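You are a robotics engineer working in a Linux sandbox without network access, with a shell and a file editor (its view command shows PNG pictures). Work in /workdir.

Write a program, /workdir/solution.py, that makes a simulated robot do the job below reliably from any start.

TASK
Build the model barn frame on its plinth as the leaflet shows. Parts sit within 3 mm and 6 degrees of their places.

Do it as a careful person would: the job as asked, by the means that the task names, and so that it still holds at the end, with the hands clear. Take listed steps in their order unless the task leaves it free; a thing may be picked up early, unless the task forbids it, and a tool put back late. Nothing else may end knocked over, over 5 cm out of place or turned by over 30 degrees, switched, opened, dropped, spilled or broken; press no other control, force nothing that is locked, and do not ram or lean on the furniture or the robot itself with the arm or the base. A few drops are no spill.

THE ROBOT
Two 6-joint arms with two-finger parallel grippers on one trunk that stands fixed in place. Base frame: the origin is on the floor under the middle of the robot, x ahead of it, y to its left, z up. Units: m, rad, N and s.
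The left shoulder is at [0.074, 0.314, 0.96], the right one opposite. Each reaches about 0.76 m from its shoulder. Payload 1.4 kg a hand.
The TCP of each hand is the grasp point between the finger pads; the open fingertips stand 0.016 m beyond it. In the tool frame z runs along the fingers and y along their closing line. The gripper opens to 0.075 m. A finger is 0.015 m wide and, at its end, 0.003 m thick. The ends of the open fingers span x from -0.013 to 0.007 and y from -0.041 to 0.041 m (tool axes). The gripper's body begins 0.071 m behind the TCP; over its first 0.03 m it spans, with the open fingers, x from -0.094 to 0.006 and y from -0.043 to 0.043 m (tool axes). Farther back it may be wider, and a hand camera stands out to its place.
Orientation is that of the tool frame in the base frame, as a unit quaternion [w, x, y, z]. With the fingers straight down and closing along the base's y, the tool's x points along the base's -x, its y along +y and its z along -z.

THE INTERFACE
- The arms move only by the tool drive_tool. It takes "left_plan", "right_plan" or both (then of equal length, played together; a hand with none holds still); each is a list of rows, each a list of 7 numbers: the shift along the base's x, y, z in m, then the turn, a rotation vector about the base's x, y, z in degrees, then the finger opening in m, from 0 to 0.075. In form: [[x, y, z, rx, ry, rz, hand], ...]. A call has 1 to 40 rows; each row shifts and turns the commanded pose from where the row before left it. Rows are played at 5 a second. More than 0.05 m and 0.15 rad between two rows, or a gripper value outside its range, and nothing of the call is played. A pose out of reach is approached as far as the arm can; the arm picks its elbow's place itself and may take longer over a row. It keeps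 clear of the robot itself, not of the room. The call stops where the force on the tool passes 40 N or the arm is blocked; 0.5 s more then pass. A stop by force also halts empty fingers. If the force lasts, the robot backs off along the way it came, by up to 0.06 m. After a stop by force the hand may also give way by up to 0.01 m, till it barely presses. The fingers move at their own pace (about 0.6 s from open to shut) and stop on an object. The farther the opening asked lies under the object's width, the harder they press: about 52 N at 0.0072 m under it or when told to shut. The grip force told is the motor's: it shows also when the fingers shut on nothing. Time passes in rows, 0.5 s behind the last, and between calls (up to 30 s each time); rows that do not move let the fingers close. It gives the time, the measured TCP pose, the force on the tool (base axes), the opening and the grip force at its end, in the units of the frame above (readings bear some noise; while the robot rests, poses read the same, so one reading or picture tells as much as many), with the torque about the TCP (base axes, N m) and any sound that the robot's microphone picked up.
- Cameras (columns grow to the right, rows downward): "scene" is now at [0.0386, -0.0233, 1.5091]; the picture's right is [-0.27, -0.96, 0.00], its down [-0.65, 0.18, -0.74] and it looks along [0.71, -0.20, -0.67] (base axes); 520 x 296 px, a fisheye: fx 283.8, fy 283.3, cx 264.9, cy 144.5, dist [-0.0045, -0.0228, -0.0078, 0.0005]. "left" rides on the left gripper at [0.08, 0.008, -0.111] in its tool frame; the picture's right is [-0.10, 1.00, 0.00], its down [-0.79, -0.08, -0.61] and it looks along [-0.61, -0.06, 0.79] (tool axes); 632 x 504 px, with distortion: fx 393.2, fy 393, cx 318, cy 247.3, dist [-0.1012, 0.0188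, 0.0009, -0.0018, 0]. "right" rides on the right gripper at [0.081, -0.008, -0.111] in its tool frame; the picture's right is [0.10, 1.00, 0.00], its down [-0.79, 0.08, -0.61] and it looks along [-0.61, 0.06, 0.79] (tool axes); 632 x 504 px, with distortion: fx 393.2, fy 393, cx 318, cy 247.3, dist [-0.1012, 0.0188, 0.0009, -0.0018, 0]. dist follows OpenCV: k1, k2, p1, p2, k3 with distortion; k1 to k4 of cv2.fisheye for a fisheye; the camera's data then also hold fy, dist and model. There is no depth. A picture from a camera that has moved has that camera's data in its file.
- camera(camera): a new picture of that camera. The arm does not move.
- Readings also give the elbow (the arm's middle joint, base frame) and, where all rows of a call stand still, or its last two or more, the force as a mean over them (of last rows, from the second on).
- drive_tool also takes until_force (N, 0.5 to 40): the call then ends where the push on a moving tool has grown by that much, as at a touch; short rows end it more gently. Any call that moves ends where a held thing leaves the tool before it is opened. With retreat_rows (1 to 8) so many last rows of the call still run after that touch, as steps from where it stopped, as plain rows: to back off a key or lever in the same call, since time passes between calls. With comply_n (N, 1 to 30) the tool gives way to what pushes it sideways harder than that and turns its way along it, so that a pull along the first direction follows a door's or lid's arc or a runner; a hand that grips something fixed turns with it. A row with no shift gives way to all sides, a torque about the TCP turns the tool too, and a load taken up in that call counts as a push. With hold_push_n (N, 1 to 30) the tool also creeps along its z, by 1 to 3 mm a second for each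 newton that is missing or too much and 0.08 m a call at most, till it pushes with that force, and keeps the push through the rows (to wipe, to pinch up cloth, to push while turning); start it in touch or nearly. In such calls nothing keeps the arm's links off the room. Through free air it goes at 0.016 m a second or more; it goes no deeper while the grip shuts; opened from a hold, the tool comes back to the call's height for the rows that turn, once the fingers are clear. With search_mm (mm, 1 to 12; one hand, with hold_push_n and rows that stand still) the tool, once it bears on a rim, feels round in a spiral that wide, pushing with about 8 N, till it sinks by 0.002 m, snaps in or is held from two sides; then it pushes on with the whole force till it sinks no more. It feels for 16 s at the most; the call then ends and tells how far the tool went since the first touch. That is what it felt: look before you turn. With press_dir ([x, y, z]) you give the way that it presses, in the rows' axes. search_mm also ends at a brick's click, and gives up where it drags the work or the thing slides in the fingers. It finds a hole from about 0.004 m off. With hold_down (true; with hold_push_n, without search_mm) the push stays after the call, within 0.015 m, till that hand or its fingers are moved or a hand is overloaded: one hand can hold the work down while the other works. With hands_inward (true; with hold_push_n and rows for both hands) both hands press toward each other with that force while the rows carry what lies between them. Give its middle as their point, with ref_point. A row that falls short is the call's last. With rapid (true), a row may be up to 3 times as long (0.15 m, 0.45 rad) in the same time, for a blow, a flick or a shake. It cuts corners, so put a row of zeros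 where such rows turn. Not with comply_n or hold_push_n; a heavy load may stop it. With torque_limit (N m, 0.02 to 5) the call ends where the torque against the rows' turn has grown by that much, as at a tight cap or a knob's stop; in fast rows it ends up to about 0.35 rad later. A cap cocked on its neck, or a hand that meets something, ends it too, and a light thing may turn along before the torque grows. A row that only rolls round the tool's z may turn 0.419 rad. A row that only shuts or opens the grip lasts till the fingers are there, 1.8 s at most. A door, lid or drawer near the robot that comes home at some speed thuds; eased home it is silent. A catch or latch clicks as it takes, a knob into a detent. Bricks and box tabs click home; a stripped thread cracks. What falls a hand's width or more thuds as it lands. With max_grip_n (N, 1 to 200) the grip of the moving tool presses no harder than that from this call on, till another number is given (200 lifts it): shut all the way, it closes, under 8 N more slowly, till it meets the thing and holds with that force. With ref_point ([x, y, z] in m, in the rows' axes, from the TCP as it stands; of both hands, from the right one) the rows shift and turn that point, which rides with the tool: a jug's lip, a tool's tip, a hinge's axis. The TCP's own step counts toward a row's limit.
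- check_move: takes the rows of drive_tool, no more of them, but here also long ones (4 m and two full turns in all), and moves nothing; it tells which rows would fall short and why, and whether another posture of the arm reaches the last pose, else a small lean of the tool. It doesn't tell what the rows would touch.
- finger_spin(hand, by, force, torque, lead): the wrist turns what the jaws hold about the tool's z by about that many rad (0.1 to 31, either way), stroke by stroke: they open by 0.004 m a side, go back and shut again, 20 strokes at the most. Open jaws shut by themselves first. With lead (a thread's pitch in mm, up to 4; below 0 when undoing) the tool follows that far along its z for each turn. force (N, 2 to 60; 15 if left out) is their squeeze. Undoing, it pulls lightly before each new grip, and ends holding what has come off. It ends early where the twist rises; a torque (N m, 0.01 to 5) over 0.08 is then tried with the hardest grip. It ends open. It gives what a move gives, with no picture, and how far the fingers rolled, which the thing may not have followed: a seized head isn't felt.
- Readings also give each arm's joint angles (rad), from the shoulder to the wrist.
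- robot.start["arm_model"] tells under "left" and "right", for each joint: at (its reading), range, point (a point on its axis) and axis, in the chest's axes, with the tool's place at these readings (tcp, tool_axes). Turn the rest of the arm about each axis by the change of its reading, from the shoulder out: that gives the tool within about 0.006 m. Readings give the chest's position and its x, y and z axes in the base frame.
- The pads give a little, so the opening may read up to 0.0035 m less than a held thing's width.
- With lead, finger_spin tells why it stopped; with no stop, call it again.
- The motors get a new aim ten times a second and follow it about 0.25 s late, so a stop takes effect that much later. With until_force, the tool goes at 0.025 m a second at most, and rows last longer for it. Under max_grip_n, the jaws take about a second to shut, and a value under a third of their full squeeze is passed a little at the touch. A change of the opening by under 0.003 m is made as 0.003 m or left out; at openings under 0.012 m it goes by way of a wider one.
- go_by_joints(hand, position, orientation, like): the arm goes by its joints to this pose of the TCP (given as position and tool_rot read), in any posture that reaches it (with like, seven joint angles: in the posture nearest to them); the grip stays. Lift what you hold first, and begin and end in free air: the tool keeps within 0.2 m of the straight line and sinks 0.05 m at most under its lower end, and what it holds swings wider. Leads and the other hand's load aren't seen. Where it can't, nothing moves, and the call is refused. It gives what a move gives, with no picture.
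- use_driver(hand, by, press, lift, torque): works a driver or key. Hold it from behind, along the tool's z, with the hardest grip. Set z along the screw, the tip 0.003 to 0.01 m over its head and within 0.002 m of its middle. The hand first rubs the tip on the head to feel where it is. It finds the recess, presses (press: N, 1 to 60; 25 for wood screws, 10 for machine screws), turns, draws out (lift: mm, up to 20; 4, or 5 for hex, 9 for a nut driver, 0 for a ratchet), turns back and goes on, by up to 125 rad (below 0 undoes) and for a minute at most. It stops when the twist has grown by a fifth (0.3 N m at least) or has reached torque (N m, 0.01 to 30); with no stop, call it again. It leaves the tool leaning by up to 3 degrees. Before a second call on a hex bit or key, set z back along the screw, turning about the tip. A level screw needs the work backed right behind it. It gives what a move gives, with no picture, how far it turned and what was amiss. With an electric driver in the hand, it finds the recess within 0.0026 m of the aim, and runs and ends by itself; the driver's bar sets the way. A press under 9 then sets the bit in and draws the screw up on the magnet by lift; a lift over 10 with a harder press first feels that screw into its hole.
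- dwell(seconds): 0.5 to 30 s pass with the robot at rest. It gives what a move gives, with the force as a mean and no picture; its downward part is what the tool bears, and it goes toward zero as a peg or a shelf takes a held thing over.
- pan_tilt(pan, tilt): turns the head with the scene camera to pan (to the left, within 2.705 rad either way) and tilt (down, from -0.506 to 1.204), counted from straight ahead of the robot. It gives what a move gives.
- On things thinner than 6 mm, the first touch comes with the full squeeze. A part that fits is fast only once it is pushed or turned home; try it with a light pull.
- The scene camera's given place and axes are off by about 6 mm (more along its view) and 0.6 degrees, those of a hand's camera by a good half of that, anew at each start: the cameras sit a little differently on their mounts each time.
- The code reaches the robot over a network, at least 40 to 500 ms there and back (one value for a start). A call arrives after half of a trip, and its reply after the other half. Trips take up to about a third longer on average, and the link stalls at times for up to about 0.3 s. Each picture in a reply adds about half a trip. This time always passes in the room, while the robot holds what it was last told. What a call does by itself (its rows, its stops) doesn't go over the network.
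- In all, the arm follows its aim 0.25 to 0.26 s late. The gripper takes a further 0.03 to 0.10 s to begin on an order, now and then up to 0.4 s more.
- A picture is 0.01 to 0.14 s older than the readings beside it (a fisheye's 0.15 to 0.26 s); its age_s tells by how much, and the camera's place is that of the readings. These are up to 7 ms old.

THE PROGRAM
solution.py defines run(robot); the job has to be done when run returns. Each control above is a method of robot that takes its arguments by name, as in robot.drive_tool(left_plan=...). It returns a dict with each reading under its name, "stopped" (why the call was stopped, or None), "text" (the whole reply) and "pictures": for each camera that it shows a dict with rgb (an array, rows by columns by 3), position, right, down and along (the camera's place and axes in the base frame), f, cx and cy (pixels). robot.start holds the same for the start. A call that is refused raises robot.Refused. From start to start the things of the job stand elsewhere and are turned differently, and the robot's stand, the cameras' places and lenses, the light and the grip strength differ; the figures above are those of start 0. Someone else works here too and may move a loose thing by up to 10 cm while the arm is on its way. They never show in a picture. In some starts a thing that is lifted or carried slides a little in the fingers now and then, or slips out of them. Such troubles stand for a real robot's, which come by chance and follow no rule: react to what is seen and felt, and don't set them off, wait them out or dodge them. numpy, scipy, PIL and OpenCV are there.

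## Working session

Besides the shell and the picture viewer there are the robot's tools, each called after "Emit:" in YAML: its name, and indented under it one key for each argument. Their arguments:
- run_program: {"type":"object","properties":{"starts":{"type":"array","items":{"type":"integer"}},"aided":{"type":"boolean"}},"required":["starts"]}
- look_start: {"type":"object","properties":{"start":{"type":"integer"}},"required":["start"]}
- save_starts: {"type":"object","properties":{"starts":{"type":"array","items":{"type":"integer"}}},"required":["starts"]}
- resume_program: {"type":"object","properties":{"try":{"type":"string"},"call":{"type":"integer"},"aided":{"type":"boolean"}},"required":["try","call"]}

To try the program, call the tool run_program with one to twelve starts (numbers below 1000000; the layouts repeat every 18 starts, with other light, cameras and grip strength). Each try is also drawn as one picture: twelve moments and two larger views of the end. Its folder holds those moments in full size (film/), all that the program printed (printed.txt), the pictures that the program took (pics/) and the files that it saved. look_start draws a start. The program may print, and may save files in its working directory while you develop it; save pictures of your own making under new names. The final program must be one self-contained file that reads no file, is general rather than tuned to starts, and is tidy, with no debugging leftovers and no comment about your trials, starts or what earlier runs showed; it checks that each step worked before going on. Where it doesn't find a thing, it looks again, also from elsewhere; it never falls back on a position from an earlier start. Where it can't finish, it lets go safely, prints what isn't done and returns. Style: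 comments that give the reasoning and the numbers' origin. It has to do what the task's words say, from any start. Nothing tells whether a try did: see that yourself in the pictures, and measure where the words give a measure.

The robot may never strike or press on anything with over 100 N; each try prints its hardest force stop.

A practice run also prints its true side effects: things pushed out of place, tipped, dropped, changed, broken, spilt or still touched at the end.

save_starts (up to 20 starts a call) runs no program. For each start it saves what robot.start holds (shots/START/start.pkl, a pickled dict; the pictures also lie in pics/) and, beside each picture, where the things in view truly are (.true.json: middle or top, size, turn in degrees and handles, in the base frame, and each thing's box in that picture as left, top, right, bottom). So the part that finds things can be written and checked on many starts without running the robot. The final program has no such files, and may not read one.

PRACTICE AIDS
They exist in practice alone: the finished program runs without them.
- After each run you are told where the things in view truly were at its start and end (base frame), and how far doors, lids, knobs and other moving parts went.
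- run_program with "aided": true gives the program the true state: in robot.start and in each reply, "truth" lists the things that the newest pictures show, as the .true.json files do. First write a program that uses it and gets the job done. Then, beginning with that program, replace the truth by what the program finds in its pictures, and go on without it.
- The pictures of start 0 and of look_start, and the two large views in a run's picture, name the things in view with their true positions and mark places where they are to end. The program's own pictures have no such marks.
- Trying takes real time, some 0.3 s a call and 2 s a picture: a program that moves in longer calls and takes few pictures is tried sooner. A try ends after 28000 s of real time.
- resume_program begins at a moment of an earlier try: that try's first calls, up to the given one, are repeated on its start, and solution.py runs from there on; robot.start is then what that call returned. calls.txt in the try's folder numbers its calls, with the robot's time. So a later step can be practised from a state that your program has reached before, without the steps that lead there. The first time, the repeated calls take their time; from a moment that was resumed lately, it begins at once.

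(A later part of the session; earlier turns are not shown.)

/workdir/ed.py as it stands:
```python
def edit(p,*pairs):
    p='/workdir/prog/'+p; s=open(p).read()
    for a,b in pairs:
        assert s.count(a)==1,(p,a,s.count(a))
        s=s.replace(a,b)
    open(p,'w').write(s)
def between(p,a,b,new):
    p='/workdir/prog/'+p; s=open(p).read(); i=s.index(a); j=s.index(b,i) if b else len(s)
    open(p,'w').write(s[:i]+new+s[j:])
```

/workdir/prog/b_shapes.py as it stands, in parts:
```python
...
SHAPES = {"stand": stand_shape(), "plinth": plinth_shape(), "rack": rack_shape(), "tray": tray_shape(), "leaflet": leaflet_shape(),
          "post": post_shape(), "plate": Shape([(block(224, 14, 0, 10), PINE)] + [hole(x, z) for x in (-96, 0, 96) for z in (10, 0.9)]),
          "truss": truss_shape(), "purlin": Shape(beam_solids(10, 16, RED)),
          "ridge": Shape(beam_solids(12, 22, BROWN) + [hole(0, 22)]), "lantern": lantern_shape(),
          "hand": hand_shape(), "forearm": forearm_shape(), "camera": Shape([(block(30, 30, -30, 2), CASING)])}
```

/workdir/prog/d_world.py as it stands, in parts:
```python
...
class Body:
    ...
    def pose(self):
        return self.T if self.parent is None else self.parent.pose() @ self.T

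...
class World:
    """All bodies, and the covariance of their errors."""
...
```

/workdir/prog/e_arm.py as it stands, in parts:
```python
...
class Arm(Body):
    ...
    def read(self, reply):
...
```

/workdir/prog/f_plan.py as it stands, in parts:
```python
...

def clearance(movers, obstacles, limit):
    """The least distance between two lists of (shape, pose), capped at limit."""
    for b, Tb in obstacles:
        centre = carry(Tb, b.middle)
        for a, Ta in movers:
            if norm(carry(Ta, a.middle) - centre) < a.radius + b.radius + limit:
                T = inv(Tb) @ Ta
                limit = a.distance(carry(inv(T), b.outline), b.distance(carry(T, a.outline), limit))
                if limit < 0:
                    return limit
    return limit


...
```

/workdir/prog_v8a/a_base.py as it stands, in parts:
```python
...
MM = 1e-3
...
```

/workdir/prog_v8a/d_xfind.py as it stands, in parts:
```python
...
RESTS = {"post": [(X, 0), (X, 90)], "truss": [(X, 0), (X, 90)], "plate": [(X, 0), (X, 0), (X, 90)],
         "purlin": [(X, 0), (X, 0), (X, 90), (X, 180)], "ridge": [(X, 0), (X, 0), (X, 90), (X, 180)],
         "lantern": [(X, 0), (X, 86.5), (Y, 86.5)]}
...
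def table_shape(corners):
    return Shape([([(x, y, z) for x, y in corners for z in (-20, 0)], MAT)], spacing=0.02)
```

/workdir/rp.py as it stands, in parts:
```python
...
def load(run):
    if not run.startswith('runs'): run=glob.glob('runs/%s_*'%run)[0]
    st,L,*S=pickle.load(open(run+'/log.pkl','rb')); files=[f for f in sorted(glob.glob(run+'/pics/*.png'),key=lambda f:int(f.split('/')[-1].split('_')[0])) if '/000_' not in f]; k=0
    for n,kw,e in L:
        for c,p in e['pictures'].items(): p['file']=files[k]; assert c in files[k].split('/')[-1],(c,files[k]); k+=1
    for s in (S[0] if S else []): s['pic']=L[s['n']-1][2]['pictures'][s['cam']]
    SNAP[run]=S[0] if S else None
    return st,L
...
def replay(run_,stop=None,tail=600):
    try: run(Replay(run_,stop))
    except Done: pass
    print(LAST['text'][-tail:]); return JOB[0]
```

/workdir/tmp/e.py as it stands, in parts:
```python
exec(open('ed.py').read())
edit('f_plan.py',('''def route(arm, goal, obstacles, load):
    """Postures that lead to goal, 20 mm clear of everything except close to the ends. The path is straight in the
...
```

```bash
cd /workdir; cat > z16.py <<'EOF'
exec(open('rp.py').read())
_o=World.observe
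def o(self,view,bodies,scenery):
    r=_o(self,view,bodies,scenery)
    if not view.fisheye: print('   obs',[(b.kind,np.round(b.pose()[:3,3]*1e3).tolist(),r[b].count,round(float(r[b].share),2)) for b in bodies if b.kind in sys.argv[3].split(',') and r[b].count])
    return r
World.observe=o
job=replay(sys.argv[1],int(sys.argv[2]),5000)
EOF
python z16.py runs/027_start408 16 purlin,tray,ridge | tail -32 | cut -c1-260; python ov.py runs/027_start408 -c 2 9 15
```

```text
calls 16 pics 6 legs 0 cpu 11
adopt leaflet True [708.6 -41.5 740. ] yaw 9 up [-0. -0.  1.] (0.7s)
adopt leaflet True [708.6 -41.5 740. ] yaw 9 up [-0. -0.  1.] (0.0s)
guess tray [ 481.1 -273.5  740. ] yaw -5 up [ 0. -0.  1.] (0.5s)
guess plinth [524.9  16.7 740. ] yaw 85 up [-0. -0.  1.] (0.5s)
guess rack [508.2 276.3 740. ] yaw 2 up [-0. -0.  1.] (0.5s)
guess purlin [ 482.8 -253.2  757. ] yaw -3 up [ 0. -0.  1.] (0.5s)
guess purlin [ 481.3 -292.1  757. ] yaw 177 up [-0.  0.  1.] (0.5s)
guess ridge [ 476.  -333.5  757. ] yaw -4 up [ 0. -0.  1.] (0.5s)
guess plate [ 490.  -211.6  757. ] yaw -3 up [ 0. -0.  1.] (0.5s)
guess plate [ 486.4 -166.4  757. ] yaw 177 up [-0.  0.  1.] (0.5s)
   obs []
  6 l  inspe d[-4.9 -9.8 -3.1] low 
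   obs [('tray', [479.0, -281.0, 739.0], 479, 0.69), ('purlin', [479.0, -257.0, 756.0], 190, 0.4), ('purlin', [478.0, -296.0, 757.0], 185, 0.85), ('ridge', [475.0, -337.0, 756.0], 197, 0.72)]
   obs [('tray', [479.0, -281.0, 739.0], 493, 0.64), ('purlin', [474.0, -268.0, 744.0], 183, 0.68), ('purlin', [477.0, -296.0, 757.0], 185, 0.85), ('ridge', [475.0, -337.0, 757.0], 197, 0.72)]
  9 r  inspe d[ 0.2 -4.1  2.4] vpu12 vpu8 vri21 low 
   obs [('tray', [476.0, -281.0, 739.0], 21, 0.92)]
   obs [('tray', [476.0, -281.0, 739.0], 21, 0.92)]
 11 r  inspe d[-3.5 -2.6 -3.9] low 
   obs [('tray', [475.0, -280.0, 739.0], 483, 0.67), ('purlin', [481.0, -264.0, 733.0], 164, 0.6), ('purlin', [474.0, -295.0, 757.0], 300, 0.77), ('ridge', [472.0, -336.0, 757.0], 208, 0.81)]
 15 r  inspe d[-0.1 -0.3  0.7] vpu17 vpu31 vri38 low 
guess lantern [ 458.2 -418.   752.2] yaw 29 up [0.  1.  0.1] (0.9s)
   obs []
   obs []
   obs []
   obs []
   obs []
   obs []
adopt lantern True [ 455.4 -418.4  754.5] yaw 32 up [0.  1.  0.1] (0.5s)
```

View /workdir/tmp/a.png

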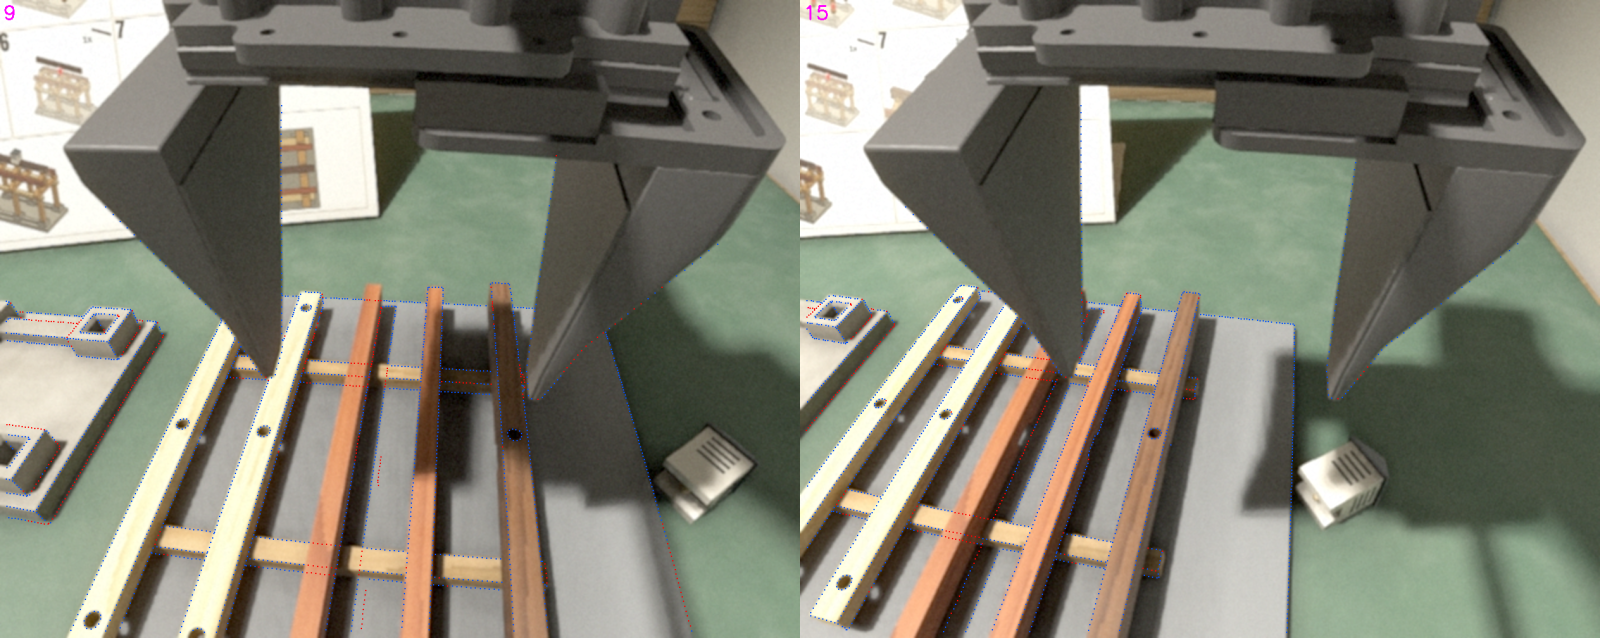

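```bash
cd /workdir; python - <<'EOF'
exec(open('ed.py').read())
edit('f_plan.py',('''    """The least distance between two lists of (shape, pose), capped at limit."""''','''    """The least distance between two lists of (shape, pose), capped at limit. Of a deep overlap it tells only that."""'''),
('                if limit < 0:\n','                if limit < -DEEP:\n'),
('''def clearance(movers''','''DEEP = 3 * MM


def clearance(movers'''))
EOF
cat > z17.py <<'EOF'
exec(open('rp.py').read())
tab=table_shape([(x, y) for x in (100, 2000) for y in (-800, 800)])
for r in sorted(glob.glob(sys.argv[1])):
    st,L,S=pickle.load(open(r+'/log.pkl','rb')); out=[]; D=[]
    for s in S:
        sup=[(SHAPES.get(k,tab),T) for k,T,p,f in s['things'] if k in('tray','rack','plinth','table')]
        for k,T,p,f in s['things']:
            if k in RESTS and p!='hand' and f[0]>=60:
                c=clearance([(SHAPES[k],T)],sup,0)*1e3; D.append(c)
                if c<-2.5: out.append('%d%s%.1f/%.2f'%(s['n'],k[:2],c,f[1]))
    print(r[5:],np.percentile(D,[1,10]),len(out),*out[:14])
EOF
python z17.py 'runs/02[3-7]_*'
```

```text
023_start104 [-0.2 -0.1] 0
023_start200 [-0.6 -0. ] 1 20la-3.8/0.39
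023_start202 [-3.4 -0.1] 14 9pu-2.9/0.63 12pu-4.0/0.84 16pu-4.0/0.26 65pu-4.0/0.08 68pu-4.0/0.90 134pu-3.7/0.25 219pu-3.8/0.09 272pu-3.3/0.04 275pu-3.3/0.05 278pu-3.3/0.06 280pu-3.3/0.06 283pu-3.3/0.03 285pu-3.4/0.04 288pu-3.4/0.01
023_start208 [-0.5 -0.2] 0
023_start212 [-0.1 -0. ] 0
023_start215 [-0.1 -0. ] 0
023_start216 [-0.3 -0. ] 0
023_start218 [-1.3 -1.1] 0
024_start208 [-0.4 -0.1] 5 483ri-2.8/0.55 485ri-2.8/0.56 488ri-2.7/0.51 491ri-2.8/0.54 493ri-2.8/0.68
024_start218 [-0.2 -0. ] 0
024_start301 [-0.5 -0. ] 1 463ri-2.7/0.62
024_start302 [-4.  -0.1] 26 9pu-4.3/0.79 12pu-3.6/0.38 16pu-3.6/0.73 16pu-3.4/0.71 18pu-3.4/0.61 57pu-3.5/0.33 60pu-3.5/0.28 63pu-4.0/0.67 65pu-4.0/0.12 68pu-4.3/0.40 89pu-3.9/0.35 101pu-4.0/0.25 104pu-4.2/0.29 106pu-4.5/0.56
025_start303 [-0.4 -0.1] 1 127po-4.5/0.56
025_start304 [-1.3 -0.1] 0
025_start305 [-4.1 -0.1] 10 16pu-3.5/0.68 18pu-5.0/0.36 62pu-4.8/0.20 65pu-3.7/0.52 67pu-4.2/0.26 70pu-2.8/0.75 83pu-3.5/0.71 86pu-3.9/0.67 89pu-4.0/0.68 94pu-4.1/0.64
025_start306 [-0.6 -0.1] 4 11pl-2.8/0.92 122po-2.8/0.59 126po-2.6/0.53 128po-2.9/0.58
025_start307 [-0.3 -0.1] 2 9ri-4.1/0.80 15ri-5.2/0.66
026_start401 [-0.2 -0. ] 0
026_start402 [-0.3 -0.1] 1 9ri-3.3/0.71
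026_start403 [-0.5 -0.1] 0
026_start404 [-0.2  0. ] 0
026_start405 [-0.3 -0. ] 3 749pl-3.3/0.68 752pl-3.0/0.66 755pl-2.7/0.63
026_start406 [-1.  -0.1] 1 144pu-4.0/0.58
027_start407 [-0.7 -0. ] 2 13pu-4.6/0.67 17pu-3.8/0.70
027_start408 [-4.6 -0.1] 52 9pu-4.6/0.68 15pu-3.4/0.60 17pu-3.2/0.92 60pu-3.9/0.81 63pu-3.9/0.81 65pu-3.9/0.50 68pu-3.9/0.56 101pu-4.0/0.18 104pu-4.0/0.23 107pu-4.0/0.26 110pu-4.0/0.28 113pu-4.0/0.27 115pu-4.0/0.34 118pu-4.0/0.16
027_start409 [-0.9 -0. ] 0
027_start410 [-0.2 -0.1] 0
```

```bash
cd /workdir/prog; ls; cat g_scene.py
```

```text
a_base.py
b_shapes.py
c_view.py
d_world.py
d_xfind.py
e_arm.py
f_plan.py
g_scene.py
j_job.py
z_dev.py


# -------------------------------------------------------------------------------------------------- the scene

TABLE_HEIGHT = 0.74
# Where a thing is modelled rightly, 60 to 90 % of its edge points are found in a picture, and under half only in the
# deepest shadow. Fewer than 60 points tell too little.
FAIR_SHARE, POOR_SHARE, ENOUGH_POINTS = 0.5, 0.35, 60
# Turns that change only a detail of a part: the way the lantern's saddle runs, the side of a beam's notch, or the end
# of a post that has the peg. Pictures vote on these, about ten votes each, until the lead is SURE.
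LOOKALIKE = {"lantern": turn(Z, np.pi / 2), **{kind: shift(z=height * MM) @ turn(X, np.pi)
                                               for kind, height in (("purlin", 16), ("ridge", 22), ("post", 96))}}
SURE = 40


class Scene:
    """What is known of the things on the table, and the looking that keeps it true."""

    def __init__(self, robot):
        self.robot, self.world = robot, World()
        self.arms = [Arm(self.world, robot, name) for name in ("left", "right")]
        self.table = Body(self.world, "table", None, shift(z=TABLE_HEIGHT), spread(0, 0),
                          table_shape([(x, y) for x in (200, 2000) for y in (-800, 800)]))
        self.head = Body(self.world, "camera", None, np.eye(4), spread(0, 0))
        # Things are matched to the pictures, the scenery only hides them, and the bounds only have to be avoided.
        # Seated parts are held by pegs or sockets, and cannot shift a little.
        self.things, self.parts, self.seated, self.scenery = [], [], [], [self.table]
        self.bounds = [Body(self.world, "stand", None, np.eye(4), spread(0, 0))]
        # The arm and tool pose being tried, and those that have led to setbacks.
        self.attempt, self.failures = None, []

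    # ---- moving

    def obstacles(self, but=None):
        return [(body.shape, body.pose()) for body in self.scenery + self.things + self.bounds if body is not but]

    def inset(self, points):
        """How far points lie inside the table's rim."""
        sides = self.table.shape.planes[0][np.abs(self.table.shape.planes[0][:, 2]) < 0.5]
        return -(carry(inv(self.table.pose()), points) @ sides[:, :3].T + sides[:, 3]).max(-1)

    def partner(self, arm):
        return self.arms[arm is self.arms[0]]

    def drive(self, arm, posture):
        other = self.partner(arm)
        obstacles = self.obstacles(arm.held) + other.solids(other.pose(), other.width, other.load())
        arm.move(route(arm, posture, obstacles, arm.load()), 0.1)

    def park(self, arm):
        if not arm.parked:
            self.drive(arm, PARKED[arm.side])
            arm.parked = True

    def travel(self, arm, T):
        """Only one arm at a time works over the table, unless the other is holding a part out to it."""
        if arm.held or not self.partner(arm).held:
            self.park(self.partner(arm))
        arm.parked = False
        self.drive(arm, arm.joints(T))

    def effort(self, arm, tools):
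        """How awkward tool poses are, with the 35 mm above them that the approach needs. It is infinite out of reach,
        and where the hand leans so far that its camera would meet the table. What has failed before counts more."""
        q, margin = arm.solve(tools)
        margin = np.minimum(margin, arm.solve(shift(z=0.035) @ tools)[1] + 0.03)
        lean = np.arccos(np.clip(-tools[..., 2, 2], -1, 1))
        fine = (margin > 0.07) & (lean < 62 * DEG) & ((tools @ arm.camera.T)[..., 2, 3] > TABLE_HEIGHT + 0.04)
        # With the elbow bent by less than 0.6 rad, the tool's scatter grows from 2 mm to 6.
        stretch = (0.6 / np.maximum(q[..., 2] - ELBOW_BEND, 0.3)) ** 4
        effort = np.where(fine, 0.1 / np.maximum(margin, 0.07) + stretch + (lean / (35 * DEG)) ** 2, np.inf)
        for culprit, T in self.failures:
            if culprit is arm:
                effort = effort + 6 * (norm((tools - T) * [1, 1, 1, 15], axis=(-2, -1)) < 0.4)
        return effort

    # ---- seeing

    def in_view(self):
        """The things whose edges are matched, and those that only hide them."""
        hands = [body for arm in self.arms for body in (arm, *arm.fingers)]
        return [body for body in self.things if not body.lost], self.scenery + hands

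    def clues(self, view):
        return Clues(view, self.table, sum(self.in_view(), []))

    def overview(self):
        for arm in self.arms:
            self.park(arm)
        return View(self.robot.camera(camera="scene")["pictures"]["scene"], self.head)

    def look(self, arm):
        """Take a picture with a hand and fit the scene to it. What fits badly gets the chance to have moved."""
        view = View(self.robot.camera(camera=arm.name)["pictures"][arm.name], arm.camera)
        things, others = self.in_view()
        bodies, others = things + arm.fingers, [body for body in others if body not in arm.fingers]
        before = self.world.save()
        fits = self.world.observe(view, bodies, others)
        plain = self.world.save()
        poor = [body for body in things
                if fits[body].count >= ENOUGH_POINTS and fits[body].share < FAIR_SHARE and body not in self.seated]
        movers = [body for body in poor if not any(body.parent.within(other) for other in poor)]
        while movers:
            self.world.restore(before)
            for body in movers:
                self.unsettle(body, fits[body])
            refits = self.world.observe(view, bodies, others)
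            moved = [body for body in movers if refits[body].share > max(FAIR_SHARE, fits[body].share + 0.12)]
            if moved == movers:
                fits = refits
                break
            self.world.restore(plain)
            movers = moved
        for body in things:
            body.fit = fits[body]
            if fits[body].count >= ENOUGH_POINTS:
                body.misses = body.misses + 1 if fits[body].share < POOR_SHARE else body.misses * (fits[body].share < 0.45)
                if body.kind in LOOKALIKE and not body.misses and body.votes < SURE:
                    self.check_detail(body, view)
        return view

    def watch(self, arm, *bodies):
        """Look, and insist that the bodies are where they are thought to be."""
        for _ in range(2):
            self.look(arm)
            missed = [body.kind for body in bodies if body.misses]
            if not missed:
                return
        raise Setback(f"the {missed[0]} is not where it was")

    def unsettle(self, body, fit):
        """A held part slides down the fingers' faces and turns between them, a beam whose sides still fit can only
        have slid lengthwise, and a board moves only along the table."""
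        if body.parent in self.arms:
            up = body.parent.pose()[Z, :3]
            body.loosen(spread((0.7, 0.3, 3), (1.5, 7, 1.5)) * min(1 + body.misses, 3), PINCH @ turn(Y, np.arctan2(up[X], up[Z])))
        elif fit.sides >= FAIR_SHARE:
            body.loosen(spread((12, 0.3, 0.3), 0.1), body.T)
        else:
            body.loosen(spread((5, 5, 3), (3, 3, 4)) if body in self.parts else spread((10, 10, 0), (0, 0, 4)))

    def check_detail(self, part, view):
        """The edges round the part's middle, or those of a post's peg, vote between its pose and the one that looks alike."""
        others = [body for body in sum(self.in_view(), []) if body is not part]
        alike = part.T @ LOOKALIKE[part.kind]
        for part.T, sign in ((alike, -1), (part.T, 1)):
            edges = Edges(view, [part], others)
            telling = edges.local[:, Z] > 97 * MM if part.kind == "post" else np.abs(edges.local[:, X]) < 16 * MM
            part.votes += sign * (edges.measure(0.8)[1] - 0.4) @ telling
        if part.votes < 0:
            part.T, part.votes = alike, -part.votes

    def inspect(self, point, seen, arms=None):
        """Look at a point from the easiest direction that is not yet among those seen: from 0.27 m, or from farther
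        if things are in the way."""
        # The fingers hide the picture's middle, so the point is put 22 degrees off their line.
        sight, options = np.array([-np.sin(22 * DEG), 0, np.cos(22 * DEG)]), []
        turns = np.array([shift(*point) @ turn(Z, swing * DEG) @ turn(Y, -pitch * DEG) @ FINGERS_DOWN
                          for swing in range(-120, 121, 20) for pitch in range(-10, 51, 10)])
        for arm, extra in itertools.product(arms or self.arms, (0, 0.05, 0.1)):
            tools = turns @ shift(*-(arm.camera.T[:3, 3] + (0.27 + extra) * sight))
            alike = sum(np.exp(-(norm((tools @ arm.camera.T)[:, :3, 3] - eye, axis=1) / 0.12) ** 2) for eye in seen)
            costs = self.effort(arm, tools) + 5 * alike + 0.5 * arm.parked + 100 * extra
            options += [(cost, arm, T) for cost, T in zip(costs, tools) if cost < np.inf]
        for _, arm, T in sorted(options, key=lambda option: option[0]):
            if clearance(arm.solids(T, WIDE_OPEN), self.obstacles(), 0.03) >= 0.03:
                arm.opening, self.attempt = WIDE_OPEN, (arm, T)
                self.travel(arm, T)
                seen.append(arm.camera.pose()[:3, 3])
                return self.look(arm)
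        raise Setback("no hand can look there")

    # ---- finding

    def family(self, body):
        return [body] + [other for other in self.things if other is not body and other.within(body)]

    def guess(self, body, clues, near, radius, upright=False):
        """Put the body where the clues point. Returns the best few poses on the table."""
        below = [other for other in self.things + self.scenery[1:]
                 if body in self.parts and not other.lost and not other.within(body)]
        poses = find(self.family(body), clues, Relief(self.table, below), carry(inv(self.table.pose()), near), radius,
                     upright or body not in self.parts, len(clues) > 1 and body in self.parts)
        body.attach(self.table, poses[0], spread((3, 3, 0), (0, 0, 1.5)))
        return poses

    def survey(self, tilt):
        """Find everything in the head's picture, the large things first, and then let the hands make sure of it."""
        self.robot.pan_tilt(pan=0.0, tilt=tilt)
        view = self.overview()
        self.things, self.parts, self.scenery = [], [], [self.table]
        self.head.attach(None, view.told_pose, spread(0, 0))
        self.table.attach(None, shift(z=TABLE_HEIGHT), spread(0, 0))
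        corners = mat_corners(view, TABLE_HEIGHT)
        back, centre = corners[:, 0] > corners[:, 0].mean(), np.r_[corners.mean(0) * MM, TABLE_HEIGHT]
        depth = unit(corners[back].mean(0) - corners[~back].mean(0))
        self.bounds[1:] = [Body(self.world, "walls", self.table, np.eye(4), spread(0, 0), walls_shape(corners))]

        def discover(kind, near, radius, load=()):
            body = Body(self.world, kind, self.table, np.eye(4), spread(0, 0))
            self.parts += [body] * (kind in RESTS)
            clues = self.clues(view)
            self.things += [body] + [Body(self.world, name, body, T, spread((0.8, 0.8, 0.1), (0.1, 0.1, 0.6)))
                                     for name, T in load]
            self.guess(body, [clues], near, radius, upright=True)
            return body

        # Beyond 0.78 m no hand reaches the table, and the things that lie there would only mislead.
        self.table.shape = table_shape(corners + np.outer(back * (780 - corners[:, 0]), depth))
        # The leaflet faces the robot from behind the work, and its outline is the plainest in the picture.
        leaflet = Body(self.world, "leaflet", self.table, np.eye(4), spread(0, 0))
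        self.adopt(leaflet, view, [shift(x, centre[Y]) for x in np.arange(0.45, 0.85, 0.03)], (8, 16))
        if not self.adopt(leaflet, view, [leaflet.T], (1, 4)):
            raise Setback("the leaflet cannot be found")
        self.scenery.append(leaflet)
        self.bounds.append(Body(self.world, "leaflet", leaflet, np.eye(4), spread(0, 0), leaflet_shape(margin=10)))
        # The tray is square: only its plates tell which way round it lies.
        self.tray = discover("tray", centre, 1, [("plate", shift(0, y * MM, 17 * MM)) for y in (67, 111)])
        self.things = [self.tray]
        self.plinth = discover("plinth", centre, 1)
        # The posts have play in their sockets, so all that they carry shifts together.
        self.roof = Body(self.world, "roof", self.plinth, np.eye(4), spread((0.4, 0.4, 0), (0, 0, 0.1)))
        self.rack = discover("rack", centre, 1, [("post", shift(x * MM, y * MM, 8 * MM)) for x, y in HOLDERS]
                             + [("truss", shift(x * MM, 0, 8 * MM) @ turn(Z, np.pi / 2)) for x in RAILS])
        self.parts = self.family(self.rack)[1:]
        for part in self.parts:
            part.votes = SURE
        beams = [discover(kind, self.tray.middle(), 0.12) for kind in ("purlin", "purlin", "ridge", "plate", "plate")]
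        self.world.observe(view, *self.in_view())

        # The head's own error (6 mm and 0.6 degrees) shifts the whole table, and distorts it a little. The beams look
        # too much alike to be matched one by one, so they and their tray form a group that is shifted as a whole.
        self.head.loosen(spread(7, 0.6))
        self.table.loosen(spread((12, 12, 2), (0, 0, 1)), shift(*centre))
        group = Body(self.world, "group", self.table, self.tray.T, spread(0, 0))
        self.tray.attach(group, np.eye(4), spread(0, 0))
        for body in (group, self.tray, self.plinth, self.rack):
            body.loosen(spread((4, 4, 0), (0, 0, 1)))
        for beam in beams:
            beam.attach(group, inv(group.T) @ beam.T, spread((3, 3, 2), 1.5))
            beam.misses, beam.votes = 2, 5
        # The grey lantern on the grey tray is too faint for the head, so it is left to be searched for.
        lantern = Body(self.world, "lantern", group, shift(y=-0.09), spread(0, 0))
        lantern.lost = True
        self.things.append(lantern)
        self.parts.append(lantern)
        for arm in self.arms:
            board = min((self.rack, self.tray), key=lambda body: norm(body.middle() - shoulder(arm.side)))
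            self.inspect(board.middle(), [], [arm])
        self.inspect(self.plinth.middle(), [])

    def verify(self, body):
        """Look right at a thing that pictures have missed, and search for it if it is not there."""
        seen, body.misses = [], 0
        for _ in range(0 if body.lost else 2):
            self.inspect(body.middle(), seen)
            if not body.misses:
                return
        self.search(body)

    def search(self, body):
        """Look with the head and a hand, guess from all pictures so far, look at the guess from a new side, and so
        on, until the edges in two pictures in a row agree with the guess."""
        near, seen, family = body.middle(), [], self.family(body)
        for member in family:
            member.lost = True
        view = self.overview()
        self.world.observe(view, *self.in_view())
        clues = [self.clues(view)]
        if body not in self.parts:
            self.guess(body, clues, near, 0.1)
        for attempt in range(7):
            view = self.inspect(body.middle(), seen)
            if not body.lost and not body.misses:
                return
            for member in family:
                member.lost = True
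            clues.append(self.clues(view))
            if self.adopt(body, view, self.guess(body, clues, near, 0.1 + 0.04 * attempt)):
                for member in family:
                    member.lost, member.misses = False, 1
        for member in family:
            member.lost = True
        # The job needs no better place of a board than the last guess; what lay on it is searched for by itself.
        if body in (self.tray, self.rack):
            self.things.remove(body)
            self.scenery.append(body)
            body.lost = False
        raise Setback(f"the {body.kind} cannot be found")

    def adopt(self, body, view, poses, scales=(1,)):
        """Keep that one of the poses which, once fitted, matches the view's edges best. Tells whether it is any good."""
        family = self.family(body)
        others = [other for other in sum(self.in_view(), []) if other not in family]
        sigma = spread(2.5, np.clip(0.2 / body.shape.radius, 2, 6)) * ([1] * 6 if body in self.parts else [1, 1, 0, 0, 0, 1])
        before, trials = self.world.save(), []
        for T, scale in itertools.product(poses, scales):
            body.attach(body.parent, T, np.minimum(sigma * scale, 0.25), shift(*carry(T, body.shape.middle)))
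            fit = self.world.observe(view, family, others)[body]
            trials.append((fit.count * (fit.share - POOR_SHARE), fit, self.world.save()))
            self.world.restore(before)
        _, fit, fitted = max(trials, key=lambda trial: trial[0])
        good = fit.count >= ENOUGH_POINTS and fit.share > 0.45
        if good:
            self.world.restore(fitted)
            body.votes = 0
        return good
```

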